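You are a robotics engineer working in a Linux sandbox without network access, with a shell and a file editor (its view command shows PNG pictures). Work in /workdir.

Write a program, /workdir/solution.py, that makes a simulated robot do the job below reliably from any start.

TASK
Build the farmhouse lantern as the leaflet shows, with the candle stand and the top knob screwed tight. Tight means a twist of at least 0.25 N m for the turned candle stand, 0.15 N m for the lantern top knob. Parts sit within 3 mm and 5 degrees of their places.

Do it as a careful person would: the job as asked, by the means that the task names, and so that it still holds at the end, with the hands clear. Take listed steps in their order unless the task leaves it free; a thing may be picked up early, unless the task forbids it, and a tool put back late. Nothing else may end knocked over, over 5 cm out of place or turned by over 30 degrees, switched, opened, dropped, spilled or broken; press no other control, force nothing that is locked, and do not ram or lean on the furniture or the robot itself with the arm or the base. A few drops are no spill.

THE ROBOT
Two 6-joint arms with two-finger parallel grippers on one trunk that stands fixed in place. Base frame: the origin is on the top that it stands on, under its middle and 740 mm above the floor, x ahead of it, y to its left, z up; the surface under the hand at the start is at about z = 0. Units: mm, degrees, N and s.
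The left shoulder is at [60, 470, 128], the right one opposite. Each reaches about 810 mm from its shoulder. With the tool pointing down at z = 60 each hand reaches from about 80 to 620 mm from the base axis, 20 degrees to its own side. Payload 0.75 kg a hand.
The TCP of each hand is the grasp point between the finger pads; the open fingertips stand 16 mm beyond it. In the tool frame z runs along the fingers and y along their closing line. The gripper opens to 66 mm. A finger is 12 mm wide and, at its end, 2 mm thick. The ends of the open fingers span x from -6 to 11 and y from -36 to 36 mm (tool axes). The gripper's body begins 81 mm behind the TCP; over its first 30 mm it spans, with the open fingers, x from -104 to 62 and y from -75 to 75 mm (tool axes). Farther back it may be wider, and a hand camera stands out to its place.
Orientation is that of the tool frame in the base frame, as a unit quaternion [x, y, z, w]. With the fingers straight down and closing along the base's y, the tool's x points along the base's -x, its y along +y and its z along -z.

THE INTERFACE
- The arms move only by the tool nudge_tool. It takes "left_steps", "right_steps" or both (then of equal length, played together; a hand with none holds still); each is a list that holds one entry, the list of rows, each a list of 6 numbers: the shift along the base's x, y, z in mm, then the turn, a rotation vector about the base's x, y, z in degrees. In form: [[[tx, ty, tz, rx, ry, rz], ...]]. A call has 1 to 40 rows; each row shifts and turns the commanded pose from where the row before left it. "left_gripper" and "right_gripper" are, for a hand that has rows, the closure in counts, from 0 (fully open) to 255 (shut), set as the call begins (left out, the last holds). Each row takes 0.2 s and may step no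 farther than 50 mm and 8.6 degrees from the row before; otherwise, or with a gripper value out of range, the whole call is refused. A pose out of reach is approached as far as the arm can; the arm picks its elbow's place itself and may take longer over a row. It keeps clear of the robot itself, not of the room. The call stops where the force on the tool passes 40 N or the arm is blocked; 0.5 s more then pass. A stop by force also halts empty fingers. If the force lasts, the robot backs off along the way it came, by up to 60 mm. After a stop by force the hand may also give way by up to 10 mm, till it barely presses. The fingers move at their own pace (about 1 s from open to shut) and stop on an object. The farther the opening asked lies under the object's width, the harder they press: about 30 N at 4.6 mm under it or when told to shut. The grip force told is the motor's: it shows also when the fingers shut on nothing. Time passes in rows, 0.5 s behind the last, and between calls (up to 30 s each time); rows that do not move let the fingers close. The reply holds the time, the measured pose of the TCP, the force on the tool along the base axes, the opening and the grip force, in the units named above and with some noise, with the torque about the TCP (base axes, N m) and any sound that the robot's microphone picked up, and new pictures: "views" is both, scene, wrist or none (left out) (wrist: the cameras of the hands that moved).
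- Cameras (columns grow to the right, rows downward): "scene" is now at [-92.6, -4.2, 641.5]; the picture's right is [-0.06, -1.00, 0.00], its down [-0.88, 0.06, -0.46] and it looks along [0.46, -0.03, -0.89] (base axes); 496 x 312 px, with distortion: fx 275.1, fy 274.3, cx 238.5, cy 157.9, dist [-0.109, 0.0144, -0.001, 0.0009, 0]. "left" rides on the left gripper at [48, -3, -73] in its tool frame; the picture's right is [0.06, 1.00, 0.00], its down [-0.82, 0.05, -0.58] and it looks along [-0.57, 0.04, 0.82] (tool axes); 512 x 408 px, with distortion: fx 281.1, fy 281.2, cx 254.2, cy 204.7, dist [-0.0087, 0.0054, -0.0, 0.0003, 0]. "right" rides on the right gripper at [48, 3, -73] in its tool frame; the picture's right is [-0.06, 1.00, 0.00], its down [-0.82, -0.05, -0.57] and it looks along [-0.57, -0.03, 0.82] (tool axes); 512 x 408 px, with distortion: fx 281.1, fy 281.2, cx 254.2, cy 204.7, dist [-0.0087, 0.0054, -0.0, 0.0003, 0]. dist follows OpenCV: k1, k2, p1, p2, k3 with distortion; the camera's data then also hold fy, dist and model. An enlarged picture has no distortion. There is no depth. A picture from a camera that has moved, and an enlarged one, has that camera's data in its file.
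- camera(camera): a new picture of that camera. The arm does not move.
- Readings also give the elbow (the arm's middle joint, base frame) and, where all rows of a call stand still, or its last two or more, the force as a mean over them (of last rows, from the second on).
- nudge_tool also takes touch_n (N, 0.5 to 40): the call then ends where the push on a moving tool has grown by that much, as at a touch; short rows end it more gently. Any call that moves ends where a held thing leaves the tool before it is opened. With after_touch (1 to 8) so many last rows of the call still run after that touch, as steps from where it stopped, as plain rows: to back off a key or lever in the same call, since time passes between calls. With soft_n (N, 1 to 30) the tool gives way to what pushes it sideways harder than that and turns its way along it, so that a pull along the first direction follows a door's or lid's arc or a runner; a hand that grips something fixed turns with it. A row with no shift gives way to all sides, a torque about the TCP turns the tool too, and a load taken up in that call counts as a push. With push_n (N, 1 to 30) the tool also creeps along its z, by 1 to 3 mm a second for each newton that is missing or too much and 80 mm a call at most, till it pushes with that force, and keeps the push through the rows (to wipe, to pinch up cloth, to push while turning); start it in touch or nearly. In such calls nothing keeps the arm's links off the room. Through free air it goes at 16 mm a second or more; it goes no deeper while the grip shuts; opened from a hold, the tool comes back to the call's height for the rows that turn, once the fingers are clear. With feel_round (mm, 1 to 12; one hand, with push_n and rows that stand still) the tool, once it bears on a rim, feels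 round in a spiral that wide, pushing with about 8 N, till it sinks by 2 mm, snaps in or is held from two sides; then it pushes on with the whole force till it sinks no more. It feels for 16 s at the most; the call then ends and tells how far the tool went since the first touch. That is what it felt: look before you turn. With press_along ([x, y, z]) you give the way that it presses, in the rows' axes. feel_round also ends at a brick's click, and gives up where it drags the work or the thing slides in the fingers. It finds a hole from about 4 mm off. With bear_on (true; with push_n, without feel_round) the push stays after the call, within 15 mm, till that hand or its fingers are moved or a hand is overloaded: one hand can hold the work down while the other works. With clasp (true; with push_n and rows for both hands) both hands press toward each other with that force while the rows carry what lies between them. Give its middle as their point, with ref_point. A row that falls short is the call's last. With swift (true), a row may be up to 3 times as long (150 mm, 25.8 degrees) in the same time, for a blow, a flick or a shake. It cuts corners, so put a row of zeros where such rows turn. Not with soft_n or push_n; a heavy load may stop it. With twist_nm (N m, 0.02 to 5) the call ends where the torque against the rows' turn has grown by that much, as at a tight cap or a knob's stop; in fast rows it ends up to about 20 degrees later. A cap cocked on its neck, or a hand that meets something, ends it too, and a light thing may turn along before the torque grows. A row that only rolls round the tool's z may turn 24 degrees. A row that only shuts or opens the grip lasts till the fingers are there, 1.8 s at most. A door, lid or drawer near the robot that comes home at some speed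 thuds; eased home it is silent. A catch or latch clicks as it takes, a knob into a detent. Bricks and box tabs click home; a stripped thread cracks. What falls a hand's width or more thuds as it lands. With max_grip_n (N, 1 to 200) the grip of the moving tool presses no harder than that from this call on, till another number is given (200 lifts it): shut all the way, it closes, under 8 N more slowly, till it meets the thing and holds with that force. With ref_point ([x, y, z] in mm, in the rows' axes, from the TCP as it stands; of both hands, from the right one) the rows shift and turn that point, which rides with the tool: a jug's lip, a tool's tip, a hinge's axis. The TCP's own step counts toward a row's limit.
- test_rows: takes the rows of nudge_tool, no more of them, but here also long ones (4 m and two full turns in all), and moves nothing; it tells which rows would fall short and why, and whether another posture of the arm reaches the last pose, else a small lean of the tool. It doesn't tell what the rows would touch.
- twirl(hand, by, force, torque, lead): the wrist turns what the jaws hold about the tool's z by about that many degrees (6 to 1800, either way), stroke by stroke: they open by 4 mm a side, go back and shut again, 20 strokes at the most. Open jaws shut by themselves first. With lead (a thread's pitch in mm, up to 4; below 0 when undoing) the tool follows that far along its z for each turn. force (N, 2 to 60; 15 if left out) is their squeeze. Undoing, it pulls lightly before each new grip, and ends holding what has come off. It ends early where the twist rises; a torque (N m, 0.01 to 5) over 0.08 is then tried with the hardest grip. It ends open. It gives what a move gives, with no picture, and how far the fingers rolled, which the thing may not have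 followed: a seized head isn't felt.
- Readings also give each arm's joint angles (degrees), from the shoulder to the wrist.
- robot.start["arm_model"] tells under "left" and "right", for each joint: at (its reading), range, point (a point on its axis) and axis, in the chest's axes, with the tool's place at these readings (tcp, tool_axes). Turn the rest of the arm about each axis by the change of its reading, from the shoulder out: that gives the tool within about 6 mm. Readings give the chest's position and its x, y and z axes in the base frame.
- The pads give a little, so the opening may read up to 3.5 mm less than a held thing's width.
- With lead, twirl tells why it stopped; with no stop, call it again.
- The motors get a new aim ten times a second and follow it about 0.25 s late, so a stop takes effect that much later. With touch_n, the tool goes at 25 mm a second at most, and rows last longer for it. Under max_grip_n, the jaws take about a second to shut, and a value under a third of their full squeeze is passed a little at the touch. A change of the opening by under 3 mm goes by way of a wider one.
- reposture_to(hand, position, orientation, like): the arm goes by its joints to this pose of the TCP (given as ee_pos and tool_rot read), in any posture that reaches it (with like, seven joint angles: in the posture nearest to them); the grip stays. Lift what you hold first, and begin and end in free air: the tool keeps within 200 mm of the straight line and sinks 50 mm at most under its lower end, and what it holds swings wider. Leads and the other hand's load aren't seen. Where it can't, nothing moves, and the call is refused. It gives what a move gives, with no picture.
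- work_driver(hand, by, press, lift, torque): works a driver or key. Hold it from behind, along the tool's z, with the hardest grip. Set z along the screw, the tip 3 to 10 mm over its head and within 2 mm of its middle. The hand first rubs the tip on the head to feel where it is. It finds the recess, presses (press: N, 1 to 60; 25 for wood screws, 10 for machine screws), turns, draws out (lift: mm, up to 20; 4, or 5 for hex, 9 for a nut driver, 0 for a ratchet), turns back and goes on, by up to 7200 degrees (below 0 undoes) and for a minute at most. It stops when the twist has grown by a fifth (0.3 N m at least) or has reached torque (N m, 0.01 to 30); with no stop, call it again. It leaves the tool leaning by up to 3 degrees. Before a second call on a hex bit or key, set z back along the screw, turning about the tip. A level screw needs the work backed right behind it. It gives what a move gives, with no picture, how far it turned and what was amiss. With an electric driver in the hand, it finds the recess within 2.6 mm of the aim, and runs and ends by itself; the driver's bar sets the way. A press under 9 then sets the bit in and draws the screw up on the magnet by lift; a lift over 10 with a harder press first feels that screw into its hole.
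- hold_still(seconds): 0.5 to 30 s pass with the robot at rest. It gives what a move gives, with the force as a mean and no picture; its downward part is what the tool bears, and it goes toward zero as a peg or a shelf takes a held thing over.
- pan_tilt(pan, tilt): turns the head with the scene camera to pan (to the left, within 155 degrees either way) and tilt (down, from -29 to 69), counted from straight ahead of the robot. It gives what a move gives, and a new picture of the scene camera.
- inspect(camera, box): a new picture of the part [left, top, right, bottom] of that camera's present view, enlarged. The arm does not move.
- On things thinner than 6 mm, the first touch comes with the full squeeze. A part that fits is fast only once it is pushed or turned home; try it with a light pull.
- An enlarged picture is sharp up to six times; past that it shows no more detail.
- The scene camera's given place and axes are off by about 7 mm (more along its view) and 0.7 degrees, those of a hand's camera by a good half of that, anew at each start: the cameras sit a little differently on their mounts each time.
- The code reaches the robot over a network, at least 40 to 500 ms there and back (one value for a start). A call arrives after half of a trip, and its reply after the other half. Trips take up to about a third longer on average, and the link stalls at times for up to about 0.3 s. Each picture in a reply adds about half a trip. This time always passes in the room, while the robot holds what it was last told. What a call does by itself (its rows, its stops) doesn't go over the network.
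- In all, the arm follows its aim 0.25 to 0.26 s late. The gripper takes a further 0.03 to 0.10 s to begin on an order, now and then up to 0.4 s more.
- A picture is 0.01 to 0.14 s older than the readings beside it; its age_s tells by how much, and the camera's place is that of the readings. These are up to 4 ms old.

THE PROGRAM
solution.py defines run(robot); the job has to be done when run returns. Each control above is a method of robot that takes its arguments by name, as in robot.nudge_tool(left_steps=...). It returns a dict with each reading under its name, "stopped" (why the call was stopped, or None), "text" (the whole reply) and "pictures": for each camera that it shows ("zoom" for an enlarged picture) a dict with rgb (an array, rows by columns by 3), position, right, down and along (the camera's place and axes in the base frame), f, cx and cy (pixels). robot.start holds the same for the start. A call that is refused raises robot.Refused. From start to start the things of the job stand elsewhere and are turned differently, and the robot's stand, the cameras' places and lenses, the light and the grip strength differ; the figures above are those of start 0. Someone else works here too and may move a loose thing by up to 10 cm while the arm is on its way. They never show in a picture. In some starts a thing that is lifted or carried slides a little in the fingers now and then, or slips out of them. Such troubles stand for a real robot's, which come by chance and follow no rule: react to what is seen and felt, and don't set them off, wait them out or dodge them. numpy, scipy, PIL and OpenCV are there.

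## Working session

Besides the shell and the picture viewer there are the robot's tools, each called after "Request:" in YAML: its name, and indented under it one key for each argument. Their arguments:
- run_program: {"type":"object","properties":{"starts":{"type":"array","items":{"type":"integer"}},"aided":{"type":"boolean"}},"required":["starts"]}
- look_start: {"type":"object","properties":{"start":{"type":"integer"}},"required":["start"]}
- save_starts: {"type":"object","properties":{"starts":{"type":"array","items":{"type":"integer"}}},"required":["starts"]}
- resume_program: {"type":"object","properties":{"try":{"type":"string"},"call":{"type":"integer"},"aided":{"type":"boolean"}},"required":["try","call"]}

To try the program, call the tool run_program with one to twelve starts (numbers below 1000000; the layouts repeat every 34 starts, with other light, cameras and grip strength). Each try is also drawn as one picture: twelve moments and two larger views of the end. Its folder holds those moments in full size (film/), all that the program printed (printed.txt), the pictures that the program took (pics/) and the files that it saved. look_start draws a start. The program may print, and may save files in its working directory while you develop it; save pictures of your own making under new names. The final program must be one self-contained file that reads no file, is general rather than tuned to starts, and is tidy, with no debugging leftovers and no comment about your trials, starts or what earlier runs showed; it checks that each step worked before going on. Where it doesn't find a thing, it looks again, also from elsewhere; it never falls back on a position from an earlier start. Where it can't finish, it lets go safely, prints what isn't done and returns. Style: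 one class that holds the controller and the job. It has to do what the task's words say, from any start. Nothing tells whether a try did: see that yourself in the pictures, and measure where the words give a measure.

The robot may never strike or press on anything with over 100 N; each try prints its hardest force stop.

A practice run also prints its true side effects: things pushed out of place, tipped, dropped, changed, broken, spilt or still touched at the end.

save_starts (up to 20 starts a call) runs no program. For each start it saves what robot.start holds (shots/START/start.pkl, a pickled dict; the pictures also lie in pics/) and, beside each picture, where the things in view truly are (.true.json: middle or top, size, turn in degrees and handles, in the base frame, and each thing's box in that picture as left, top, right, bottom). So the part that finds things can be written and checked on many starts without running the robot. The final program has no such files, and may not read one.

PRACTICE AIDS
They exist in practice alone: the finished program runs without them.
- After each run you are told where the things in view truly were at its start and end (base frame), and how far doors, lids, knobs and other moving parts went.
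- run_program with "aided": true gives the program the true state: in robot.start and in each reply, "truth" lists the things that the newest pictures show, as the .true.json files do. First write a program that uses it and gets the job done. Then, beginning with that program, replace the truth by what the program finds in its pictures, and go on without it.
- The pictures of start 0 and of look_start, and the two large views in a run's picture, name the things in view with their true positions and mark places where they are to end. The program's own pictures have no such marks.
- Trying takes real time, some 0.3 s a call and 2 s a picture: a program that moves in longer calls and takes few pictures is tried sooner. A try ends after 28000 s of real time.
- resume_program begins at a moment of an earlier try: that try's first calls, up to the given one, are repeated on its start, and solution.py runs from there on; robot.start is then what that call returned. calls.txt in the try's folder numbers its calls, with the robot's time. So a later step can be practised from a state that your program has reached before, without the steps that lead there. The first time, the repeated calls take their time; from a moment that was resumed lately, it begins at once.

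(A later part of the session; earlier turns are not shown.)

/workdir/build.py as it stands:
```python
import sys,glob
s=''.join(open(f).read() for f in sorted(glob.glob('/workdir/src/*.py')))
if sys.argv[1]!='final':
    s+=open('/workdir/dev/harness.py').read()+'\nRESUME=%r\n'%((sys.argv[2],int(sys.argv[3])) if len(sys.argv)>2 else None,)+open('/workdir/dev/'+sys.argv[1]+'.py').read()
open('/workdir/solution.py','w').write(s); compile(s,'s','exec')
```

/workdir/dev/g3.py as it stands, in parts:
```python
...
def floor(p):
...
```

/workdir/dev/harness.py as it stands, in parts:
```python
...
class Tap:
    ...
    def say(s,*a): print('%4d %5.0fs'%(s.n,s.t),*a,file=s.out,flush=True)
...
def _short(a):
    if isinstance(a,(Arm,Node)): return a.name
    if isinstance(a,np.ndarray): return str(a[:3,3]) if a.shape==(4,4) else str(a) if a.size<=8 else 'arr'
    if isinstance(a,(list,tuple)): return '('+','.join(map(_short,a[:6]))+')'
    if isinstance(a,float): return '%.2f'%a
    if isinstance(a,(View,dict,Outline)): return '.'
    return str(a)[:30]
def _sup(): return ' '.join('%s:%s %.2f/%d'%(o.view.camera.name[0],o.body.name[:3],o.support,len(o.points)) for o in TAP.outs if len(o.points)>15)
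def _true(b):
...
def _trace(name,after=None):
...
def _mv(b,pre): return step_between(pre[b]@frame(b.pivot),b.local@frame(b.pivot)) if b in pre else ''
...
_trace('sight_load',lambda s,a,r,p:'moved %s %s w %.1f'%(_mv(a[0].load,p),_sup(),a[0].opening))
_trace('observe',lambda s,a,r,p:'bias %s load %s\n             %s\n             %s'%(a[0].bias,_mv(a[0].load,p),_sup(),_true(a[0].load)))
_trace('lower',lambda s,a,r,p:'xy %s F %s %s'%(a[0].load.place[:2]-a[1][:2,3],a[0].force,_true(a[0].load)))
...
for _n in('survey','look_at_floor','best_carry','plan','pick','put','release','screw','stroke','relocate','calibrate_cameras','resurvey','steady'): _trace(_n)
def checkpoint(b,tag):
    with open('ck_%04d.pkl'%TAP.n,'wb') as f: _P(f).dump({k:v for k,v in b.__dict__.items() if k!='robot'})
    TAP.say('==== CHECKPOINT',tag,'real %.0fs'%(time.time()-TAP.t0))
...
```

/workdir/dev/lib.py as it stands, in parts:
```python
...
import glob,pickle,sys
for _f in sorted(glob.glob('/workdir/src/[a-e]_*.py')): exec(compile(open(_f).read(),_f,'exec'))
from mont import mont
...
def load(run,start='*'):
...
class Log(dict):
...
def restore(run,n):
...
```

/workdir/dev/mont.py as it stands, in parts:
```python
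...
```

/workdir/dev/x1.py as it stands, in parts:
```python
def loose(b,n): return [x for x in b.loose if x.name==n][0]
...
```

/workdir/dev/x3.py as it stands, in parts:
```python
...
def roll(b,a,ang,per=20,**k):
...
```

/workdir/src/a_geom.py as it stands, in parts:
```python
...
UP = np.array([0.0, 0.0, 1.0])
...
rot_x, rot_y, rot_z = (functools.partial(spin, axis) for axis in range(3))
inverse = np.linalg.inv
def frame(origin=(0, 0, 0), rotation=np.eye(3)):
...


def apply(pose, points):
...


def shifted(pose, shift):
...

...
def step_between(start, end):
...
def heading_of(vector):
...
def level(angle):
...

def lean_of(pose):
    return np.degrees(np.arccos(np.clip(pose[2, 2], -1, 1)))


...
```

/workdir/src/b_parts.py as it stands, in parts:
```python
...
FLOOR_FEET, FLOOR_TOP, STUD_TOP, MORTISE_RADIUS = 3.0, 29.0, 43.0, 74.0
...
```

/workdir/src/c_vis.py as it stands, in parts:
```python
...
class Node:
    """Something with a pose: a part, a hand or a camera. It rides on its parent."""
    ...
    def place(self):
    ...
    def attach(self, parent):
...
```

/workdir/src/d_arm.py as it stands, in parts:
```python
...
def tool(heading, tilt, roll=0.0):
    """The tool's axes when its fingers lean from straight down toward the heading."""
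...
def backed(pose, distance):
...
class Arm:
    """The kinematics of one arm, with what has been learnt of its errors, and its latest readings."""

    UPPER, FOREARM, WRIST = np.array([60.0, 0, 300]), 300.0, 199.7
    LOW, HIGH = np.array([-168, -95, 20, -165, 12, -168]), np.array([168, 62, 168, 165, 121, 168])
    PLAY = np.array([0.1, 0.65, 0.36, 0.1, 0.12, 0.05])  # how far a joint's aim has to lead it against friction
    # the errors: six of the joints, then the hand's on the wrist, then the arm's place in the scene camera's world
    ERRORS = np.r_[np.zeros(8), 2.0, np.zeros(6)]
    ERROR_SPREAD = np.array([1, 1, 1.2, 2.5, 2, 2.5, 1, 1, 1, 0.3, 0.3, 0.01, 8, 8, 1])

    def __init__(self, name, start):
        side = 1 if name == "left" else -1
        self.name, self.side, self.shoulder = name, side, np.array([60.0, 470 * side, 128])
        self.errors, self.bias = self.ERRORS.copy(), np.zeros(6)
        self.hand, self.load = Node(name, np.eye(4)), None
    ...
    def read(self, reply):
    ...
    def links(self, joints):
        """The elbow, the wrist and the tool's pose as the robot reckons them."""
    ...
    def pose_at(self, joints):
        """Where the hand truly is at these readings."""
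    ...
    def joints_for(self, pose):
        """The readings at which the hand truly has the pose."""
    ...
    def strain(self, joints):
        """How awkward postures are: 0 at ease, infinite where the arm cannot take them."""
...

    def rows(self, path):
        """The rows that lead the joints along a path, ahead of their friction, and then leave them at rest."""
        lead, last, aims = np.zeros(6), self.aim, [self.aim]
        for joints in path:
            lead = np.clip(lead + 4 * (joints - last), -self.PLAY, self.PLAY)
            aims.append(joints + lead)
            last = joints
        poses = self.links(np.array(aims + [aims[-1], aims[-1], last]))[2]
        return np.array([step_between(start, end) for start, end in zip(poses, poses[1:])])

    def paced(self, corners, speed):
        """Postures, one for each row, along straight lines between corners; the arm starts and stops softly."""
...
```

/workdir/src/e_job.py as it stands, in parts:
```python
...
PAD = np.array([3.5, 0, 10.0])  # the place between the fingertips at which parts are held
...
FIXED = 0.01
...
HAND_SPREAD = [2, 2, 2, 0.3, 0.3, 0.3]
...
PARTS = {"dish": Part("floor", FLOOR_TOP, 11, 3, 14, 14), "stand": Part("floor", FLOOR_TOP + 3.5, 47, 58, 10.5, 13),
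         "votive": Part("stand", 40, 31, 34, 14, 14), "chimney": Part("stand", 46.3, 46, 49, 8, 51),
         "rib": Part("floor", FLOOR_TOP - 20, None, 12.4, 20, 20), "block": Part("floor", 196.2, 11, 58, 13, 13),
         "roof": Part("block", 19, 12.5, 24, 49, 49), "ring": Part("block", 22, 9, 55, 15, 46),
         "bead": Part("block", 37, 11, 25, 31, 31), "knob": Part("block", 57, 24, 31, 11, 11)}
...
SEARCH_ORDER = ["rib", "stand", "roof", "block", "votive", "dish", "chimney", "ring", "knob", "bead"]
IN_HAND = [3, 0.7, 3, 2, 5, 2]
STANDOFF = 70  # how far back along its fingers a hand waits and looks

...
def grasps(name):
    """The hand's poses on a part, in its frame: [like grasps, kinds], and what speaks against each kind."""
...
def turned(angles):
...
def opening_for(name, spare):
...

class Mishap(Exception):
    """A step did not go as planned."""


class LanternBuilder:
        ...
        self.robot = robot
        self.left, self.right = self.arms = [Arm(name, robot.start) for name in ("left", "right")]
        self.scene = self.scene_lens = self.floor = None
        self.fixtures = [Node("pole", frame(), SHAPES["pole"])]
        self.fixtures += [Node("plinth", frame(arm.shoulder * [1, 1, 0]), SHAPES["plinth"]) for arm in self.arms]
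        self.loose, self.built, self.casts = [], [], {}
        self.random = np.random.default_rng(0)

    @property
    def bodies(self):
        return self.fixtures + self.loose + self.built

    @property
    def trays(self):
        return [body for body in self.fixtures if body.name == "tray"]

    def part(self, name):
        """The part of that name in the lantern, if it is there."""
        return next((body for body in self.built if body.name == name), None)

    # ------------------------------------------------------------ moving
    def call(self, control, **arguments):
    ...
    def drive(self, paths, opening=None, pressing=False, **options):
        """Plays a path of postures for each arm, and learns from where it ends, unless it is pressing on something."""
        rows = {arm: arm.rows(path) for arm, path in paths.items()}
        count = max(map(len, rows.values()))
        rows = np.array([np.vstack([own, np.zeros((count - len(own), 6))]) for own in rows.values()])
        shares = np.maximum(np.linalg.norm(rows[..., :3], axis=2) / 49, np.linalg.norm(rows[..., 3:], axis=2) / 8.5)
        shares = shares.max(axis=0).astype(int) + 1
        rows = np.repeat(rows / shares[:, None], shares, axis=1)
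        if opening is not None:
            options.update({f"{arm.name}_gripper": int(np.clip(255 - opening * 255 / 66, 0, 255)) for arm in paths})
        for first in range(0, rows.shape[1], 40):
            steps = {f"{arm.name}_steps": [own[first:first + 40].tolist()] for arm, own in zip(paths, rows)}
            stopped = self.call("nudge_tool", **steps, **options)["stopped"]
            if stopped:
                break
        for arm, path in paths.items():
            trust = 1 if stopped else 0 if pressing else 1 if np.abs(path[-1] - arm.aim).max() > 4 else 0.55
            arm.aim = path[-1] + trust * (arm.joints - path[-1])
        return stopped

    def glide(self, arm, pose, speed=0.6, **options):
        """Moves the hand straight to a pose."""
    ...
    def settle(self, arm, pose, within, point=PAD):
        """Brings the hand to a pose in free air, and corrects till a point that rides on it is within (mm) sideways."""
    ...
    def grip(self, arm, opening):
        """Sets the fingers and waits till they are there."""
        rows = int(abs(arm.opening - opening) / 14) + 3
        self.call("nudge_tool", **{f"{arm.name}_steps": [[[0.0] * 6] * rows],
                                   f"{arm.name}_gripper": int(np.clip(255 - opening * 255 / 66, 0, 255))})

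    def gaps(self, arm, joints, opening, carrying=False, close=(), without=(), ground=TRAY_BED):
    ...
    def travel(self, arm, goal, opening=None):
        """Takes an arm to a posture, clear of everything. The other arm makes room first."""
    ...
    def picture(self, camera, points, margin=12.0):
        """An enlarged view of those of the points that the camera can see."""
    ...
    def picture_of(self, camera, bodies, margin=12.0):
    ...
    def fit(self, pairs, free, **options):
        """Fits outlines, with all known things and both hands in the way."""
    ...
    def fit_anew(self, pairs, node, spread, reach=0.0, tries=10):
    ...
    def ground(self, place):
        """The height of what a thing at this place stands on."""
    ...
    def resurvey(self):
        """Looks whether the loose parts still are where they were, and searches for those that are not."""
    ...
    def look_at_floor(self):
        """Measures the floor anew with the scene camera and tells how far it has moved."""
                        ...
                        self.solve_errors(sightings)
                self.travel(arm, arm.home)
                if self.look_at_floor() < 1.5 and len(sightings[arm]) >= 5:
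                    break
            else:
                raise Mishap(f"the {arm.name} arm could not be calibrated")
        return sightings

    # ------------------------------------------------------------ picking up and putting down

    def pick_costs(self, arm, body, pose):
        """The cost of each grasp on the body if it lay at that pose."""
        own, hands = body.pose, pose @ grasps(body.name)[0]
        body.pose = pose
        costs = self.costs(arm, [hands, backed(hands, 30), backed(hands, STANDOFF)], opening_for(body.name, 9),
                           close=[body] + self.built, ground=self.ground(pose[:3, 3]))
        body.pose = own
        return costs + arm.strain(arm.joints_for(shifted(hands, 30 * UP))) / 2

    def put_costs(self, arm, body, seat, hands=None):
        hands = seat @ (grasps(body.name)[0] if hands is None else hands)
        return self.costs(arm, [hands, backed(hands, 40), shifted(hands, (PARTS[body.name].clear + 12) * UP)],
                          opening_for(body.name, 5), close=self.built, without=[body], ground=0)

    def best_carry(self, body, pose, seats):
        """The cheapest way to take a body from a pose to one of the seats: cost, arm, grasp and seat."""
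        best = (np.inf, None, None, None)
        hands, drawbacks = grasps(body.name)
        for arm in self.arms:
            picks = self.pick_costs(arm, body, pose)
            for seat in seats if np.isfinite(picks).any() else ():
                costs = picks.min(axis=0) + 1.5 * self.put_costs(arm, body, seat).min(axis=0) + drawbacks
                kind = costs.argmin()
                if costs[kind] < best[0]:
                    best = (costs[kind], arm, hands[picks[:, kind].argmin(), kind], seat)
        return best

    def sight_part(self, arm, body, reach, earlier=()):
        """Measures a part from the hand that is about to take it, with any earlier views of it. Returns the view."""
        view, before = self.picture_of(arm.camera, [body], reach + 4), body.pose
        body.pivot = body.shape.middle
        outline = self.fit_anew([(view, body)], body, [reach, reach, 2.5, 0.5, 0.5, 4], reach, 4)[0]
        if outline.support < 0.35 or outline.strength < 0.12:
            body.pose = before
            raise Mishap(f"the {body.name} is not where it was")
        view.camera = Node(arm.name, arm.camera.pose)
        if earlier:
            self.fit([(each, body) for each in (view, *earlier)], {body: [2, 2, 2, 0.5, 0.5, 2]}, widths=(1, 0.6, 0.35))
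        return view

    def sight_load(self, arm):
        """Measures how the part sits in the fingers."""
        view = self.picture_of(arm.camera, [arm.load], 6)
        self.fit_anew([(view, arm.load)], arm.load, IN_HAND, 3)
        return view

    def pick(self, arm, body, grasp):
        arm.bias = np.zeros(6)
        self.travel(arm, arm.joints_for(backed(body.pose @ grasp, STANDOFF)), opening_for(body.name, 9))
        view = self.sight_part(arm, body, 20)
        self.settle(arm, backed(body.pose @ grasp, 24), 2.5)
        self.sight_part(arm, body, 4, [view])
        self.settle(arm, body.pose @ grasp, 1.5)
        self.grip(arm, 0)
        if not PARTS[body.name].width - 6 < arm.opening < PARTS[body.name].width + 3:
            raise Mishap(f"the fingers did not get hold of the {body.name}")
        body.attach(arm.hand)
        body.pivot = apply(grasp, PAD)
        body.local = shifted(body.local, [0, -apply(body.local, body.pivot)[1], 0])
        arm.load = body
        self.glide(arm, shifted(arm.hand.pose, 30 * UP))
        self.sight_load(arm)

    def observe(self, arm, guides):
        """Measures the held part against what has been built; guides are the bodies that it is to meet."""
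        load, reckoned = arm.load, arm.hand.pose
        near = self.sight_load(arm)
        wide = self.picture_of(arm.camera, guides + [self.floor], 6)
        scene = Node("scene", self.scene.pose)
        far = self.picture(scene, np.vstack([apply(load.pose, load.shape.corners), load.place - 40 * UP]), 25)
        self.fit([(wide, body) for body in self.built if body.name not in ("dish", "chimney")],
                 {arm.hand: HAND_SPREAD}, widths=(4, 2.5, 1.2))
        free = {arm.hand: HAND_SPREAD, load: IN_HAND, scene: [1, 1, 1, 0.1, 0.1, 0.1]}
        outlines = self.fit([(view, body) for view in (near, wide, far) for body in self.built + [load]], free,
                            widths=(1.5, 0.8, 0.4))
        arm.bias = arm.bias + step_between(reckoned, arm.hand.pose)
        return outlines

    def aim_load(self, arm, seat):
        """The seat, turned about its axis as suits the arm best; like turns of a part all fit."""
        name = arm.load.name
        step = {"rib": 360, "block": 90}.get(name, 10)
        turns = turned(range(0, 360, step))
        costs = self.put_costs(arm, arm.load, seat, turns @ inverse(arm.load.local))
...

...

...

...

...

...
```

```bash
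cd /workdir && cat runs/015_start9/trace.txt | grep -v look_at_floor | cut -c1-260
```

```text
 111   214s  roll -94.9 [252.4  14.4  95.1] Tz 0.02 F [-0.9 -1.   1.5] | stand [263.0, 12.0, 65.0] 23.0 0 floor [263.0, 11.0] -166.0
 112   216s grip right 66 ->  [1 calls 0.0s] (65.8, 0.1)
 116   225s settle right [255.9  14.2  94. ] 0.70 [0. 0. 0.] ->  [4 calls 0.0s] [-0.7  0.2 -1.1 -0.2 -0.  -0. ]
 117   225s centred roll -145.0 [255.2  14.4  92.9] Tz 0.00 F [2.5 6.2 0.6] | stand [263.0, 11.0, 65.0] 23.0 0 floor [263.0, 11.0] -166.0
 118   227s grip right 0 ->  [1 calls 0.0s] (57.1, 32.1)
 119   227s shut roll -145.1 [256.3  13.9  92.9] Tz -0.04 F [3.6 8.5 1.1] | stand [264.0, 12.0, 65.0] 24.0 0 floor [264.0, 12.0] -166.0
 121   231s turned roll 148.3 [256.2  15.4  90.2] Tz -0.06 F [ 2.7  5.4 10.6] | stand [264.0, 12.0, 64.0] 88.0 0 floor [264.0, 12.0] -166.0
 122   232s grip right 66 ->  [1 calls 0.0s] (65.7, 0.0)
 123   232s open roll 148.8 [256.6  14.6  88.5] Tz 0.03 F [0.6 2.6 2.1] | stand [264.0, 12.0, 64.0] 88.0 0 floor [264.0, 12.0] -166.0
 125   236s back roll -149.5 [257.5  13.8  80.8] Tz 0.04 F [2.9 6.3 1.3] | stand [264.0, 12.0, 64.0] 88.0 0 floor [264.0, 12.0] -166.0
 130   243s settle right [256.4  15.4  93. ] 0.70 [0. 0. 0.] ->  [4 calls 0.0s] [-0.8  0.1 -1.5  0.1  0.1  0.2]
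 131   245s grip right 0 ->  [1 calls 0.0s] (56.6, 32.2)
 132   245s shut roll -148.7 [256.8  14.5  91.4] Tz -0.05 F [ 4.6  7.6 -0.2] | stand [264.0, 12.0, 64.0] 88.0 0 floor [264.0, 12.0] -166.0
 134   249s turned roll 148.6 [256.6  16.2  88.7] Tz 0.01 F [ 2.6  6.7 10.4] | stand [264.0, 13.0, 63.0] 149.0 0 floor [264.0, 13.0] -165.0
 135   250s grip right 66 ->  [1 calls 0.0s] (66.2, 0.0)
 136   250s open roll 149.0 [256.8  15.1  85.9] Tz 0.05 F [0.9 3.4 3.6] | stand [264.0, 13.0, 63.0] 149.0 0 floor [264.0, 13.0] -165.0
 138   254s back roll -149.4 [257.3  14.4  80.6] Tz 0.00 F [2.9 6.3 1. ] | stand [264.0, 13.0, 63.0] 149.0 0 floor [264.0, 13.0] -165.0
 143   260s settle right [256.8  16.2  92. ] 0.70 [0. 0. 0.] ->  [4 calls 0.0s] [ 0.2  0.7  0.9  0.1 -0.1 -0. ]
 144   263s grip right 0 ->  [1 calls 0.0s] (56.7, 32.0)
 145   263s shut roll -148.9 [257.5  15.6  91.6] Tz -0.00 F [ 1.9  5.6 -0.4] | stand [264.0, 13.0, 63.0] 149.0 0 floor [264.0, 13.0] -165.0
 147   266s turned roll 148.9 [256.2  18.9  91.2] Tz -0.00 F [ 2.2  5.1 11.5] | stand [264.0, 16.0, 62.0] -150.0 0 floor [264.0, 16.0] -165.0
 148   268s grip right 66 ->  [1 calls 0.0s] (66.2, 0.1)
 149   268s open roll 149.1 [256.6  17.7  90.1] Tz 0.00 F [0.1 0.3 3. ] | stand [264.0, 16.0, 62.0] -150.0 0 floor [264.0, 16.0] -165.0
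 151   271s back roll -149.4 [258.3  16.3  79.9] Tz 0.00 F [ 2.8  6.2 -0.4] | stand [264.0, 16.0, 62.0] -150.0 0 floor [264.0, 16.0] -165.0
 153   273s settle right [256.2  18.9  91. ] 0.70 [0. 0. 0.] ->  [1 calls 0.0s] [ 0.6  0.4  0.3  0.1 -0.2  0.3]
 154   276s grip right 0 ->  [1 calls 0.0s] (57.0, 31.5)
 155   276s shut roll -148.8 [257.3  18.8  91.4] Tz -0.04 F [ 0.1 -0.8  0.3] | stand [263.0, 16.0, 62.0] -150.0 0 floor [263.0, 16.0] -165.0
 157   279s turned roll 148.7 [255.2  22.4  90.3] Tz -0.07 F [3.  8.9 7.9] | stand [263.0, 18.0, 61.0] -89.0 0 floor [263.0, 18.0] -166.0
 158   281s grip right 66 ->  [1 calls 0.0s] (65.9, 0.0)
 159   281s open roll 149.2 [255.7  21.2  89.7] Tz 0.01 F [-0.5 -0.1  1.1] | stand [263.0, 18.0, 61.0] -89.0 0 floor [263.0, 18.0] -166.0
 161   284s back roll -149.2 [257.2  18.3  82.8] Tz 0.05 F [2.5 5.6 1.3] | stand [263.0, 18.0, 61.0] -89.0 0 floor [263.0, 18.0] -166.0
 163   286s settle right [255.6  21.6  90. ] 0.70 [0. 0. 0.] ->  [1 calls 0.0s] [-0.4  0.4 -0.2 -0.2  0.1  1. ]
 164   289s grip right 0 ->  [1 calls 0.0s] (57.0, 32.1)
 165   289s shut roll -149.3 [256.2  21.3  89.7] Tz 0.01 F [2.  4.2 4.1] | stand [263.0, 19.0, 61.0] -89.0 0 floor [263.0, 19.0] -166.0
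 166   292s    !! nudge_tool stopped in row 15 (right hand): the torque grew by the amount asked; the commanded pose is now the measured one stopped in row 15 (right hand): the torque grew by the amount asked; the commanded pose is now the measured one
 167   292s turned roll 120.7 [264.9  17.8  87. ] Tz 0.15 F [ 0.  -7.4  0.2] | stand [274.0, 13.0, 60.0] 3.0 0 floor [273.0, 13.0] -166.0
 167   292s ==== CHECKPOINT tight real 72s
 169   294s hold roll 120.7 [264.9  17.8  87. ] Tz 0.11 F [ 1.  -2.7 -0.3] | stand [273.0, 13.0, 60.0] 3.0 0 floor [273.0, 13.0] -166.0
 171   295s more roll 123.0 [262.3  19.5  86.3] Tz -0.12 F [3.6 3.  8.5] | stand [271.0, 15.0, 60.0] 1.0 0 floor [271.0, 15.0] -168.0
 173   296s more roll 124.5 [261.6  20.1  86.1] Tz -0.48 F [ 3.1  4.3 12.1] | stand [270.0, 16.0, 60.0] 0.0 0 floor [270.0, 16.0] -169.0
 175   297s more roll 128.6 [260.2  21.3  85.7] Tz -0.52 F [ 0.7 -2.5  5.6] | stand [269.0, 17.0, 60.0] -3.0 0 floor [269.0, 17.0] -171.0
 177   298s more roll 132.4 [259.8  22.5  85.3] Tz -0.49 F [ 3.8  4.6 13.4] | stand [269.0, 17.0, 60.0] -4.0 0 floor [269.0, 17.0] -172.0
 179   300s more roll 137.1 [259.3  23.8  85.2] Tz -0.39 F [ 4.9  7.4 11.3] | stand [268.0, 17.0, 60.0] -5.0 0 floor [268.0, 17.0] -173.0
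 181   301s more roll 140.8 [258.8  23.9  85. ] Tz -0.51 F [2.2 1.8 6.2] | stand [267.0, 16.0, 60.0] -7.0 0 floor [267.0, 16.0] -175.0
 182   302s grip right 66 ->  [1 calls 0.0s] (66.1, 0.0)
 183   302s open roll 143.7 [256.8  23.3  82.1] Tz 0.02 F [-0.4 -0.4  1. ] | stand [267.0, 16.0, 60.0] -7.0 0 floor [267.0, 16.0] -175.0
 183   302s END real 85s cpu 2s
```

```bash
cd /workdir
cd dev && cat > t7.py <<'EOF'
from lib import *
L=Log('013_9')
for n in sorted(L):
    name,k,r=L[n]
    if name=='nudge_tool' and n<80:
        for h in('left','right'):
            if h+'_steps' in k:
                R=Rotation.from_quat(r[h+'_tool_rot']).as_matrix(); F=np.array(r[h+'_contact_force']); T=np.array(r[h+'_torque'])
                print(n,h[0],'F',F@R,'T',T@R,'Twrist',(T+np.cross(R[:,2]*.2,F))@R)
EOF
python3 t7.py | head -40
```

```text
1 l F [ 0.27 -0.4   0.35] T [-0.04  0.01 -0.01] Twrist [ 0.04  0.06 -0.01]
1 r F [-1.23 -0.68 -2.73] T [-0.02  0.15  0.04] Twrist [ 0.11 -0.1   0.04]
15 l F [ 1.09 -0.7   0.4 ] T [ 0.04  0.05 -0.01] Twrist [ 0.18  0.27 -0.01]
15 r F [ 0.23 -0.    0.16] T [0.02 0.08 0.02] Twrist [0.02 0.13 0.02]
18 l F [ 0.18  0.2  -0.13] T [-0.02  0.06 -0.02] Twrist [-0.06  0.1  -0.02]
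18 r F [-0.63  0.9  -0.08] T [ 0.05  0.04 -0.02] Twrist [-0.13 -0.09 -0.02]
21 l F [-1.49  0.08  0.48] T [-0.    0.08  0.05] Twrist [-0.02 -0.22  0.05]
23 l F [-0.38  0.17  0.36] T [-0.02  0.15  0.02] Twrist [-0.06  0.07  0.02]
25 l F [-3.89 -3.2  -3.93] T [0.01 0.12 0.02] Twrist [ 0.66 -0.66  0.02]
27 l F [-4.37 -1.1  -0.65] T [-0.05  0.2   0.02] Twrist [ 0.17 -0.67  0.02]
29 l F [-0.54  0.69 -2.01] T [0.09 0.01 0.09] Twrist [-0.05 -0.1   0.09]
31 l F [ 0.64  1.77 -0.84] T [0.02 0.02 0.  ] Twrist [-0.33  0.15  0.  ]
33 l F [ 1.46  1.46 -1.61] T [ 0.11  0.09 -0.05] Twrist [-0.18  0.38 -0.05]
34 l F [1.72 1.98 3.05] T [ 0.15 -0.06  0.08] Twrist [-0.24  0.28  0.08]
36 l F [-1.03 -0.94  2.25] T [-0.12 -0.03  0.02] Twrist [ 0.07 -0.24  0.02]
37 l F [ 1.22 -1.16  1.85] T [-0.04 -0.    0.01] Twrist [0.19 0.24 0.01]
39 r F [-0.93  0.15  0.03] T [ 0.   -0.11  0.06] Twrist [-0.03 -0.3   0.06]
41 r F [1.03 1.37 0.63] T [-0.08  0.07  0.01] Twrist [-0.35  0.27  0.01]
43 r F [-0.55 -4.16 -0.19] T [0.08 0.03 0.03] Twrist [ 0.91 -0.08  0.03]
45 r F [-0.98 -2.19  1.41] T [ 0.03  0.04 -0.05] Twrist [ 0.47 -0.15 -0.05]
47 r F [2.31 0.63 1.28] T [-0.06 -0.12  0.01] Twrist [-0.19  0.34  0.01]
49 r F [-0.34 -1.09  0.11] T [-0.09 -0.04  0.04] Twrist [ 0.13 -0.11  0.04]
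51 r F [-1.77 -4.2   0.36] T [-0.03 -0.01 -0.01] Twrist [ 0.81 -0.36 -0.01]
52 r F [-2.61  0.2   0.2 ] T [-0.05  0.11 -0.  ] Twrist [-0.1  -0.41 -0.  ]
54 r F [0.88 1.53 1.98] T [ 0.08 -0.03  0.02] Twrist [-0.22  0.15  0.02]
56 r F [0.98 0.77 0.25] T [ 0.05  0.   -0.03] Twrist [-0.11  0.2  -0.03]
58 r F [-0.47  0.21  0.48] T [-0.01  0.09 -0.  ] Twrist [-0.06 -0.   -0.  ]
59 r F [ 0.02 -1.08  1.43] T [-0.02  0.01  0.01] Twrist [0.2  0.01 0.01]
61 r F [-0.27  0.23  1.09] T [-0.02  0.15 -0.02] Twrist [-0.07  0.1  -0.02]
62 r F [1.79 1.41 0.42] T [ 0.01 -0.    0.01] Twrist [-0.27  0.35  0.01]
63 r F [-2.54 -2.27  1.18] T [-0.14  0.16  0.01] Twrist [ 0.31 -0.35  0.01]
65 r F [5.56 3.65 2.15] T [ 0.01 -0.15 -0.01] Twrist [-0.72  0.96 -0.01]
69 r F [-0.91 -0.18  0.88] T [-0.12  0.13 -0.05] Twrist [-0.08 -0.06 -0.05]
73 r F [0.88 0.44 0.72] T [-0.03 -0.02  0.02] Twrist [-0.11  0.16  0.02]
74 r F [-0.47 -0.24  0.99] T [-0.01 -0.   -0.  ] Twrist [ 0.04 -0.1  -0.  ]
76 r F [-3.24 -2.85  0.18] T [-0.15  0.14  0.01] Twrist [ 0.42 -0.51  0.01]
78 r F [ 0.95 -0.36  1.14] T [ 0.06 -0.18  0.03] Twrist [0.14 0.01 0.03]
79 r F [-2.56 -2.38  0.24] T [-0.07  0.13 -0.  ] Twrist [ 0.41 -0.39 -0.  ]
```

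```bash
cd /workdir && python3 - <<'EOF'
import re
p='src/d_arm.py'; s=open(p).read()
s=s.replace('''    # the errors: six''','''    STIFFNESS = np.array([43, 265, 227, 10.4, 37, 10.4])  # of the joints, in N m per radian
    # the errors: six''')
s=s.replace('''    def rows(self, path):''','''    def bearing(self, path, weight):
        """The aims at which the hand presses down with that force at each posture of a path."""
        heights = self.links(path[:, None] + np.vstack([np.zeros(6), np.eye(6) * 0.01]))[2][..., 2, 3]
        levers = np.degrees((heights[:, 1:] - heights[:, :1]) / 0.01) / 1000
        return path - np.degrees(weight * levers / self.STIFFNESS)

    def rows(self, path):''')
open(p,'w').write(s)

p='src/e_job.py'; s=open(p).read()
s=s[:s.index('    # ------------------------------------------------------------ picking up and putting down')]
s=s.replace('''IN_HAND = [3, 0.7, 3, 2, 5, 2]
''','''# For the screwed parts: the twist that ends a stroke, and how hard to press down so that the floor withstands it.
SCREWS = {"stand": (0.3, 11.0), "knob": (0.2, 4.0)}
THREAD = 5.5  # how high over its seat a screwed part rests before it is turned
IN_HAND = [3, 0.7, 3, 2, 5, 2]
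WOBBLE = {"floor": [1, 1, FIXED, FIXED, FIXED, 0.5], "rib": [0.2, 0.2, 0.3, 1, 1, 1], "block": [2, 2, 0.7, 0.7, 0.7, 1.5]}
''')
s=s.replace('''        """Sets the fingers and waits till they are there."""
        rows = int(abs(arm.opening - opening) / 14) + 3
        self.call("nudge_tool", **{f"{arm.name}_steps": [[[0.0] * 6] * rows],
                                   f"{arm.name}_gripper": int(np.clip(255 - opening * 255 / 66, 0, 255))})
''','''        """Sets the fingers and waits till they are there. As they open, the arm ceases to press."""
        rows = np.zeros((int(abs(arm.opening - opening) / 14) + 3, 6))
        if opening:
            rows[:2] = step_between(*arm.links(np.array([arm.aim, arm.joints]))[2]) / 2
            arm.aim = arm.joints
        self.call("nudge_tool", **{f"{arm.name}_steps": [rows.tolist()], f"{arm.name}_gripper": closure(opening)})
''')
s=s.replace('''{f"{arm.name}_gripper": int(np.clip(255 - opening * 255 / 66, 0, 255)) for arm in paths}''','''{f"{arm.name}_gripper": closure(opening) for arm in paths}''')
s=s.replace('''class Mishap(Exception):''','''def closure(opening):
    return int(np.clip(255 - opening * 255 / 66, 0, 255))


def swung(pose, axis, angles):
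    """A pose, or a stack of them, turned by each of the angles about an upright axis through a point."""
    turns = frame(axis) @ turned(angles) @ frame(-axis)
    return turns.reshape((-1,) + (1,) * (pose.ndim - 2) + (4, 4)) @ pose


class Mishap(Exception):''')
open(p,'w').write(s)
open('src/f_steps.py','w').write('''    # ------------------------------------------------------------ picking up

    def pick_costs(self, arm, body):
        """The cost of each grasp on the body."""
        hands = body.pose @ grasps(body.name)[0]
        costs = self.costs(arm, [hands, backed(hands, 30), backed(hands, STANDOFF)], opening_for(body.name, 9),
                           close=[body] + self.built, ground=self.ground(body.place))
        return costs + arm.strain(arm.joints_for(shifted(hands, 30 * UP))) / 2

    def put_costs(self, arm, body, seat, hands):
        hands = seat @ hands
        return self.costs(arm, [hands, backed(hands, 40), shifted(hands, (PARTS[body.name].clear + 12) * UP)],
                          opening_for(body.name, 5), close=self.built, without=[body], ground=0)

    def best_carry(self, body, seats):
        """The cheapest way to take a body to one of the seats: cost, arm, grasp and seat."""
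        best = (np.inf, None, None, None)
        hands, drawbacks = grasps(body.name)
        for arm in self.arms:
            picks = self.pick_costs(arm, body)
            kinds = np.flatnonzero(np.isfinite(picks).any(axis=0))
            for seat in seats if len(kinds) else ():
                puts = self.put_costs(arm, body, seat.pose, hands[:, kinds])
                costs = (picks.min(axis=0) + drawbacks)[kinds] + 1.5 * puts.min(axis=0)
                kind = kinds[costs.argmin()]
                if costs.min() < best[0]:
                    best = (costs.min(), arm, hands[picks[:, kind].argmin(), kind], seat)
        return best

    def sight_part(self, arm, body, reach, earlier=()):
        """Measures a part from the hand that is about to take it, with any earlier views of it. Returns the view."""
        view, before = self.picture_of(arm.camera, [body], reach + 4), body.pose
        body.pivot = body.shape.middle
        outline = self.fit_anew([(view, body)], body, [reach, reach, 2.5, 0.5, 0.5, 4], reach, 4)[0]
        if outline.support < 0.35 or outline.strength < 0.12:
            body.pose = before
            raise Mishap(f"the {body.name} is not where it was")
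        view.camera = Node(arm.name, arm.camera.pose)
        if earlier:
            self.fit([(each, body) for each in (view, *earlier)], {body: [2, 2, 2, 0.5, 0.5, 2]}, widths=(1, 0.6, 0.35))
        return view

    def sight_load(self, arm):
        """Measures how the part sits in the fingers."""
        view = self.picture_of(arm.camera, [arm.load], 6)
        self.fit_anew([(view, arm.load)], arm.load, IN_HAND, 3)
        return view

    def take(self, arm, body, grasp, stages=((STANDOFF, 20), (24, 4))):
        """Shuts the fingers on a part. On the way it looks at each stage: from how far back, and how far round."""
        def hand():
            return upright(body.pose, heading) @ grasp if body.name in SCREWS and body.parent else body.pose @ grasp

        heading, views = heading_of(body.pose[:3, 0]), []
        self.travel(arm, arm.joints_for(backed(hand(), stages[0][0])), opening_for(body.name, 9))
        for distance, reach in stages:
            if views:
                self.settle(arm, backed(hand(), distance), 2.5)
            views.append(self.sight_part(arm, body, reach, views))
        self.settle(arm, hand(), 1.5)
        self.grip(arm, 0)
        if not PARTS[body.name].width - 6 < arm.opening < PARTS[body.name].width + 3:
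            raise Mishap(f"the fingers did not get hold of the {body.name}")

    def pick(self, arm, body, grasp):
        arm.bias = np.zeros(6)
        self.take(arm, body, grasp)
        body.attach(arm.hand)
        body.pivot = apply(grasp, PAD)
        body.local = shifted(body.local, [0, -apply(body.local, body.pivot)[1], 0])
        arm.load = body
        self.glide(arm, shifted(arm.hand.pose, 30 * UP))
        self.sight_load(arm)

    # ------------------------------------------------------------ putting in place

    def seats(self, name):
        """The places where a part may go next, each riding on what carries it."""
        part = PARTS[name]
        if name != "rib":
            return [Node(name, frame(part.seat * UP), parent=self.part(part.support))]
        seats = [Node(name, pose @ frame([MORTISE_RADIUS, 0, part.seat]), parent=self.floor)
                 for pose in turned(range(0, 360, 90))]
        return [seat for seat in seats if all(np.linalg.norm(seat.place - rib.place) > 30 for rib in self.ribs)]

    def observe(self, arm, body, spread):
        """Measures the hand and a part against what has been built, with the hand's camera and the scene camera."""
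        reckoned, high = arm.hand.pose, self.part("block")
        near = self.sight_load(arm) if body is arm.load else self.picture_of(arm.camera, [body], 8)
        below = [high] if high else [self.floor] + self.ribs
        wide = self.picture_of(arm.camera, below, 20 if high else 6)
        scene = Node("scene", self.scene.pose)
        far = self.picture(scene, np.vstack([apply(body.pose, body.shape.corners), body.place - 40 * UP]), 25)
        others = [other for other in self.built if other is not body]
        self.fit([(wide, other) for other in others if other.name not in ("dish", "chimney")],
                 {arm.hand: HAND_SPREAD}, widths=(4, 2.5, 1.2))
        free = {arm.hand: HAND_SPREAD, body: spread, scene: [1, 1, 1, 0.1, 0.1, 0.1]}
        free.update({other: WOBBLE[other.name] for other in others if other.name in WOBBLE})
        outlines = self.fit([(view, other) for view in (near, wide, far) for other in others + [body]], free,
                            widths=(1.5, 0.8, 0.4))
        arm.bias = arm.bias + step_between(reckoned, arm.hand.pose)
        return outlines

    def holding(self, arm, seat, height, offset=(0, 0)):
        """The hand's pose that has its load that high over a seat."""
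        return seat.pose @ frame([*offset, height]) @ inverse(arm.load.local)

    def hover(self, arm, seat, height, within, offset=(0, 0)):
        self.settle(arm, self.holding(arm, seat, height, offset), within, arm.load.local[:3, 3])

    def lower(self, arm, seat, height, speed, offset=(0, 0)):
        """Lowers the load to that height over its seat, and tells the height that it has reached."""
        self.glide(arm, self.holding(arm, seat, height, offset), speed, pressing=True)
        self.sight_load(arm)
        return apply(inverse(seat.pose), arm.load.place)[2]

    def enter(self, arm, seat):
        """Brings the load over its seat, turned as suits the arm best, and into its guide."""
        body, part = arm.load, PARTS[arm.load.name]
        turns = turned(range(0, 360, {"rib": 360, "block": 90}.get(body.name, 10)))
        costs = self.put_costs(arm, body, seat.pose, turns @ inverse(body.local))
        if not np.isfinite(costs).any():
            raise Mishap(f"the {body.name} cannot be put in place as it is held")
        seat.local = seat.local @ turns[costs.argmin()]
        arm.bias = np.zeros(6)
        self.travel(arm, arm.joints_for(self.holding(arm, seat, part.clear + 12)))
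        self.observe(arm, body, IN_HAND)
        for attempt in range(8):
            offset = level(137 * attempt)[:2] * (attempt > 1)
            self.hover(arm, seat, part.entry + 5, 2.0)
            self.observe(arm, body, IN_HAND)
            self.hover(arm, seat, part.entry + 3, 1.0, offset)
            if self.lower(arm, seat, part.entry - 8, 0.06, offset) < part.entry - 3:
                return
            self.glide(arm, shifted(arm.pose_at(arm.aim), 13 * UP))
        raise Mishap(f"the {body.name} does not go in")

    def release(self, arm, body, distance=40):
        self.grip(arm, opening_for(body.name, 5))
        self.glide(arm, backed(arm.hand.pose, distance))

    def put(self, arm, seat):
        body, rest = arm.load, THREAD * (arm.load.name in SCREWS)
        self.enter(arm, seat)
        for depth in (3, 7):
            if self.lower(arm, seat, rest - depth, 0.15) < rest + 2:
                break
        else:
            raise Mishap(f"the {body.name} does not go home")
        arm.load = None
        body.parent, body.local = seat.parent, shifted(seat.local, rest * UP)
        body.pivot = 10 * UP
        self.loose.remove(body)
        self.built.append(body)
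        self.release(arm, body)
        self.check(arm, body, seat)

    def check(self, arm, body, seat):
        self.observe(arm, body, [1, 1, 2, 2, 2, 2])
        return apply(inverse(seat.pose), body.place)

    # ------------------------------------------------------------ turning

    def swing(self, arm, axis, angle, weight, speed, **options):
        """Turns the hand about an upright axis while it presses down with that force."""
        poses = swung(arm.pose_at(arm.aim), axis, np.linspace(0, angle, int(abs(angle) / 5) + 2))
        path = arm.joints_for(poses)
        path = path[np.cumsum(~np.isfinite(arm.strain(path))) == 0]
        if len(path) < 2:
            raise Mishap(f"the {arm.name} hand cannot turn from there")
        path = arm.bearing(arm.paced(path, speed), weight)
        return self.drive({arm: np.vstack([path[:1], path])}, pressing=True, **options)

    def best_stroke(self, body):
        """The arm and the grasp that can turn a screwed part farthest in one go, and how far that is."""
        hands = frame(PARTS[body.name].grip * UP, tool(0, np.arange(0, 81, 10))) @ frame(-PAD * UP)
        hands = turned(range(0, -360, -10))[:, None] @ hands
        poses = upright(body.pose, 0) @ hands
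        best = (-np.inf, None, None, 0)
        for arm in self.arms:
            costs = self.costs(arm, [poses, backed(poses, 30)], opening_for(body.name, 9), close=self.built, without=[body])
            joints = arm.joints_for(poses)
            smooth = np.abs(np.roll(joints, -1, axis=0) - joints).max(axis=2) < 22
            for first, kind in np.argwhere(costs < 3.5):
                run = np.roll(costs[:, kind], -first)
                count = np.argmin(np.r_[(run[1:] < 3.5) & np.roll(smooth[:, kind], -first)[:-1], False])
                worth = 10 * count - 20 * run[:count + 1].mean() - 5 * kind
                if count > 4 and worth > best[0]:
                    best = (worth, arm, hands[first, kind], 10 * count)
        if best[1] is None:
            raise Mishap(f"no hand can turn the {body.name}")
        return best[1:]

    def stroke(self, body):
        """Turns a screwed part on by one stroke, and tells how far the lantern's floor has turned along."""
        twist, weight = SCREWS[body.name]
        arm, grasp, angle = self.best_stroke(body)
        body.pose = upright(body.pose, 0)
        self.take(arm, body, grasp, [(30, 5)])
        axis, before = apply(inverse(arm.hand.pose), body.place) * [1, 0, 1], self.floor.pose
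        if self.swing(arm, apply(arm.pose_at(arm.aim), axis), 15 - angle, weight, 1.2, twist_nm=twist):
            self.swing(arm, apply(arm.pose_at(arm.aim), axis), -15, weight, 0.2)
        self.twist = arm.torque
        self.release(arm, body, 30)
        self.look_at_floor()
        return abs(step_between(before, self.floor.pose)[5])

    def screw(self, body):
        for _ in range(40):
            if self.stroke(body) > 6:
                return
        raise Mishap(f"the {body.name} does not come tight")
''')
p='src/a_geom.py'; s=open(p).read()
s=s.replace('''def lean_of(pose):''','''def upright(pose, heading):
    """The pose with its z axis as it is, turned about that till its x axis has the heading."""
    return pose @ frame(rotation=rot_z(heading - heading_of(pose[:3, 0])))


def lean_of(pose):''')
open(p,'w').write(s)
p='src/e_job.py'; s=open(p).read()
s=s.replace('''    def part(self, name):''','''    @property
    def ribs(self):
        return [body for body in self.built if body.name == "rib"]

    def part(self, name):''')
open(p,'w').write(s)
EOF
sed -i 's#src/\[a-e\]_\*#src/[a-z]_*#; s#^for _f in sorted(glob.glob(.*#exec(compile("".join(open(_f).read() for _f in sorted(glob.glob("/workdir/src/*.py"))),"/workdir/dev/all.py","exec"))#' dev/lib.py; sed -n 1,6p dev/lib.py
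```

```text
import os
os.environ["OMP_NUM_THREADS"]=os.environ["OPENBLAS_NUM_THREADS"]="1"
import glob,pickle,sys
exec(compile("".join(open(_f).read() for _f in sorted(glob.glob("/workdir/src/*.py"))),"/workdir/dev/all.py","exec"))
from mont import mont
np.set_printoptions(precision=2,suppress=True,linewidth=170)
```

```bash
cd /workdir && python3 - <<'EOF'
p='src/f_steps.py'; s=open(p).read()
s=s.replace('''        def hand():
            return upright(body.pose, heading) @ grasp if body.name in SCREWS and body.parent else body.pose @ grasp

        heading, views = heading_of(body.pose[:3, 0]), []
''','''        views = []
''').replace('hand(), ','body.pose @ grasp, ')
open(p,'w').write(s)
p='dev/harness.py'; s=open(p).read()
a=s.index("_trace('observe'"); b=s.index("def checkpoint")
s=s[:a]+'''_trace('observe',lambda s,a,r,p:'bias %s body %s\\n             %s\\n             %s'%(a[0].bias,_mv(a[1],p),_sup(),_true(a[1])))
_trace('lower',lambda s,a,r,p:'xy %s F %s %s'%(apply(inverse(a[1].pose),a[0].load.place)[:2],a[0].force,_true(a[0].load)))
_trace('grip',lambda s,a,r,p:(a[0].opening,a[0].squeeze))
_trace('swing',lambda s,a,r,p:'%s %s F %s T %s'%(a[0].joints,a[0].hand.place,a[0].force,(a[0].torque*100).round()))
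_trace('stroke',lambda s,a,r,p:'%s floor %s'%(_raw(a[0].name),_raw('floor')))
_trace('look_at_floor',lambda s,a,r,p:'%s %.1f %s'%(s.floor.place[:2],heading_of(s.floor.pose[:3,0]),_sup()))
def _raw(n): return ' '.join('%s y%s t%s'%(o['centre'],o['yaw'],o['tilt']) for o in TAP.truth.get(n,[]))
for _n in('survey','best_carry','best_stroke','best_turn','check','pick','put','screw','relocate','calibrate_cameras','resurvey','mount','recover','turn_floor'): _trace(_n)
'''+s[b:]
s=s.replace("if isinstance(a,np.ndarray): return str(a[:3,3])","if isinstance(a,np.floating): return '%.2f'%a\n    if isinstance(a,np.ndarray): return str(a[:3,3])")
open(p,'w').write(s)
EOF
cat > dev/x4.py <<'EOF'
def carry(b,name):
    for _ in range(3):
      try:
        d=[x for x in b.loose if x.name==name][0]; b.look_at_floor()
        c,arm,g,seat=b.best_carry(d,b.seats(name)); b.pick(arm,d,g); b.put(arm,seat); return d
      except Mishap as e:
        if 'slipped' not in str(e): raise
        b.grip(arm,66); b.glide(arm,shifted(arm.hand.pose,60*UP)); b.travel(arm,arm.home); b.resurvey()
def main(b):
    d=carry(b,'stand'); checkpoint(b,'stand on')
    b.screw(d); d.local=frame(32.5*UP); checkpoint(b,'screwed')
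    for n in('votive','chimney','rib'):
        carry(b,n); checkpoint(b,n)
    TAP.say(_raw('rib'))
    carry(b,'rib'); checkpoint(b,'rib2'); TAP.say(_raw('rib'))
EOF
python3 build.py x4 013_start9 79; cd dev; cat > t8.py <<'EOF'
from lib import *
import time
b=restore('013_9',79)
for n in('stand','votive','chimney','rib'):
    d=[x for x in b.loose if x.name==n][0]; t=time.time()
    c,arm,g,seat=b.best_carry(d,b.seats(n)); print(n,c,arm.name,lean_of(g),time.time()-t)
    b.loose.remove(d); d.parent,d.local=seat.parent,seat.local; b.built.append(d)
    if n=='stand':
        t=time.time(); arm,g,ang=b.best_stroke(d); print(arm.name,180-lean_of(g),ang,time.time()-t)
EOF
python3 t8.py
```

```text
stand 0.02040816326530612 right 160.0 0.4745349884033203
left 0.0 330 0.45246338844299316
votive 0.02040816326530612 right 150.0 0.2566335201263428
chimney 0.02040816326530612 right 160.0 0.7250275611877441
rib 2.0547568043578406 left 99.17933997387004 0.3503291606903076
```

```bash
cd /workdir && python3 - <<'EOF'
p='src/f_steps.py'; s=open(p).read()
s=s.replace('''        path = arm.joints_for(poses)
        path = path[np.cumsum(~np.isfinite(arm.strain(path))) == 0]
''','''        path = arm.joints_for(poses)
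        fine = (np.abs(np.diff(path, axis=0, prepend=path[:1])) < 25) & (path > arm.LOW - 4) & (path < arm.HIGH + 4)
        path = path[np.logical_and.accumulate(fine.all(axis=1))]
''')
open(p,'w').write(s)
EOF
python3 build.py x4 013_start9 79; python3 -c "
import pickle;s=pickle.load(open('/workdir/shots/0/start.pkl','rb'));print([j['range'] for j in s['arm_model']['left']['joints']] if 'joints' in s['arm_model']['left'] else s['arm_model']['left'])"
```

```text
{'at': [0.12, -3.79, 0.0, 99.19, -0.13, 85.4, -0.2], 'range': [[-175.0, 175.0], [-104.0, 70.0], [0.0, 0.0], [2.0, 178.0], [-175.0, 175.0], [-105.0, 126.0], [-175.0, 175.0]], 'point': [[60.0, 470.0, -48.0], [60.0, 470.0, 0.0], [60.0, 470.0, 0.0], [99.6, 469.9, 303.3], [298.7, 469.5, 284.5], [398.3, 469.3, 275.1], [396.8, 469.5, 170.4]], 'axis': [[0.0, 0.0, -1.0], [0.0022, 1.0, 0.0], [0.0, 0.0, 0.0], [0.0022, 1.0, 0.0], [-0.9956, 0.0021, 0.0941], [0.0024, 1.0, 0.0023], [0.0139, -0.0024, 0.9999]], 'slides': [False, False, False, False, False, False, False], 'tcp': [395.5, 469.7, 75.4], 'tool_axes': [[-0.9999, 0.005, 0.0132], [0.005, 1.0, 0.0023], [-0.0131, 0.0024, -0.9999]]}
```

Request:
resume_program:
  try: "013_start9"
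  call: 79
  aided: true

```text
start 9: the program ran to its end; ended at 851 s after 370 calls; force stops 0; side effects: none; picture: runs/016_start9/film.png
truly, at the start (base frame, mm): lantern floor middle [263.0, 11.0, 22.0], turned -166.0 degrees; small glass dish middle [408.0, -270.0, 12.0], turned 0.0 degrees; flameless votive middle [599.0, -274.0, 29.0], turned -176.0 degrees; glass chimney middle [278.0, -155.0, 31.0], turned 86.0 degrees; lantern rib middle [320.0, 366.0, 13.0], turned -90.0 degrees; lantern rib middle [328.0, 319.0, 13.0], turned -90.0 degrees; lantern rib middle [320.0, 272.0, 13.0], turned -90.0 degrees; lantern rib middle [328.0, 225.0, 13.0], turned -90.0 degrees; lantern crown block middle [298.0, -284.0, 38.0], turned 146.0 degrees; tin lantern roof middle [219.0, -424.0, 13.0], turned -120.0 degrees; boxwood ring middle [380.0, -170.0, 7.0], turned -55.0 degrees; large spacer bead middle [445.0, -89.0, 10.0], turned 24.0 degrees; turned candle stand middle [204.0, -308.0, 31.0], turned -136.0 degrees; lantern top knob middle [222.0, 498.0, 20.0], turned 40.0 degrees; lantern parts tray middle [320.0, -335.0, 7.0], turned -90.0 degrees; lantern rib tray middle [320.0, 295.0, 7.0], turned -90.0 degrees
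truly, at the end (base frame, mm): lantern floor middle [282.0, 40.0, 22.0], turned 82.0 degrees; small glass dish middle [282.0, 39.0, 37.0], turned -66.0 degrees; flameless votive middle [282.0, 41.0, 101.0], turned 171.0 degrees; glass chimney middle [283.0, 40.0, 111.0], turned 119.0 degrees; lantern rib middle [320.0, 366.0, 13.0], turned -90.0 degrees; lantern rib middle [276.0, -4.0, 106.0], turned -98.0 degrees; lantern rib middle [320.0, 272.0, 13.0], turned -90.0 degrees; lantern rib middle [238.0, 46.0, 106.0], turned 172.0 degrees; lantern crown block middle [298.0, -284.0, 38.0], turned 146.0 degrees; tin lantern roof middle [219.0, -424.0, 13.0], turned -121.0 degrees; boxwood ring middle [380.0, -170.0, 7.0], turned -55.0 degrees; large spacer bead middle [445.0, -89.0, 10.0], turned 24.0 degrees; turned candle stand middle [282.0, 40.0, 60.0], turned 87.0 degrees; lantern top knob middle [222.0, 498.0, 20.0], turned 40.0 degrees; lantern rib tray middle [320.0, 295.0, 7.0], turned -90.0 degrees; lantern parts tray middle [320.0, -335.0, 7.0], turned -90.0 degrees
```

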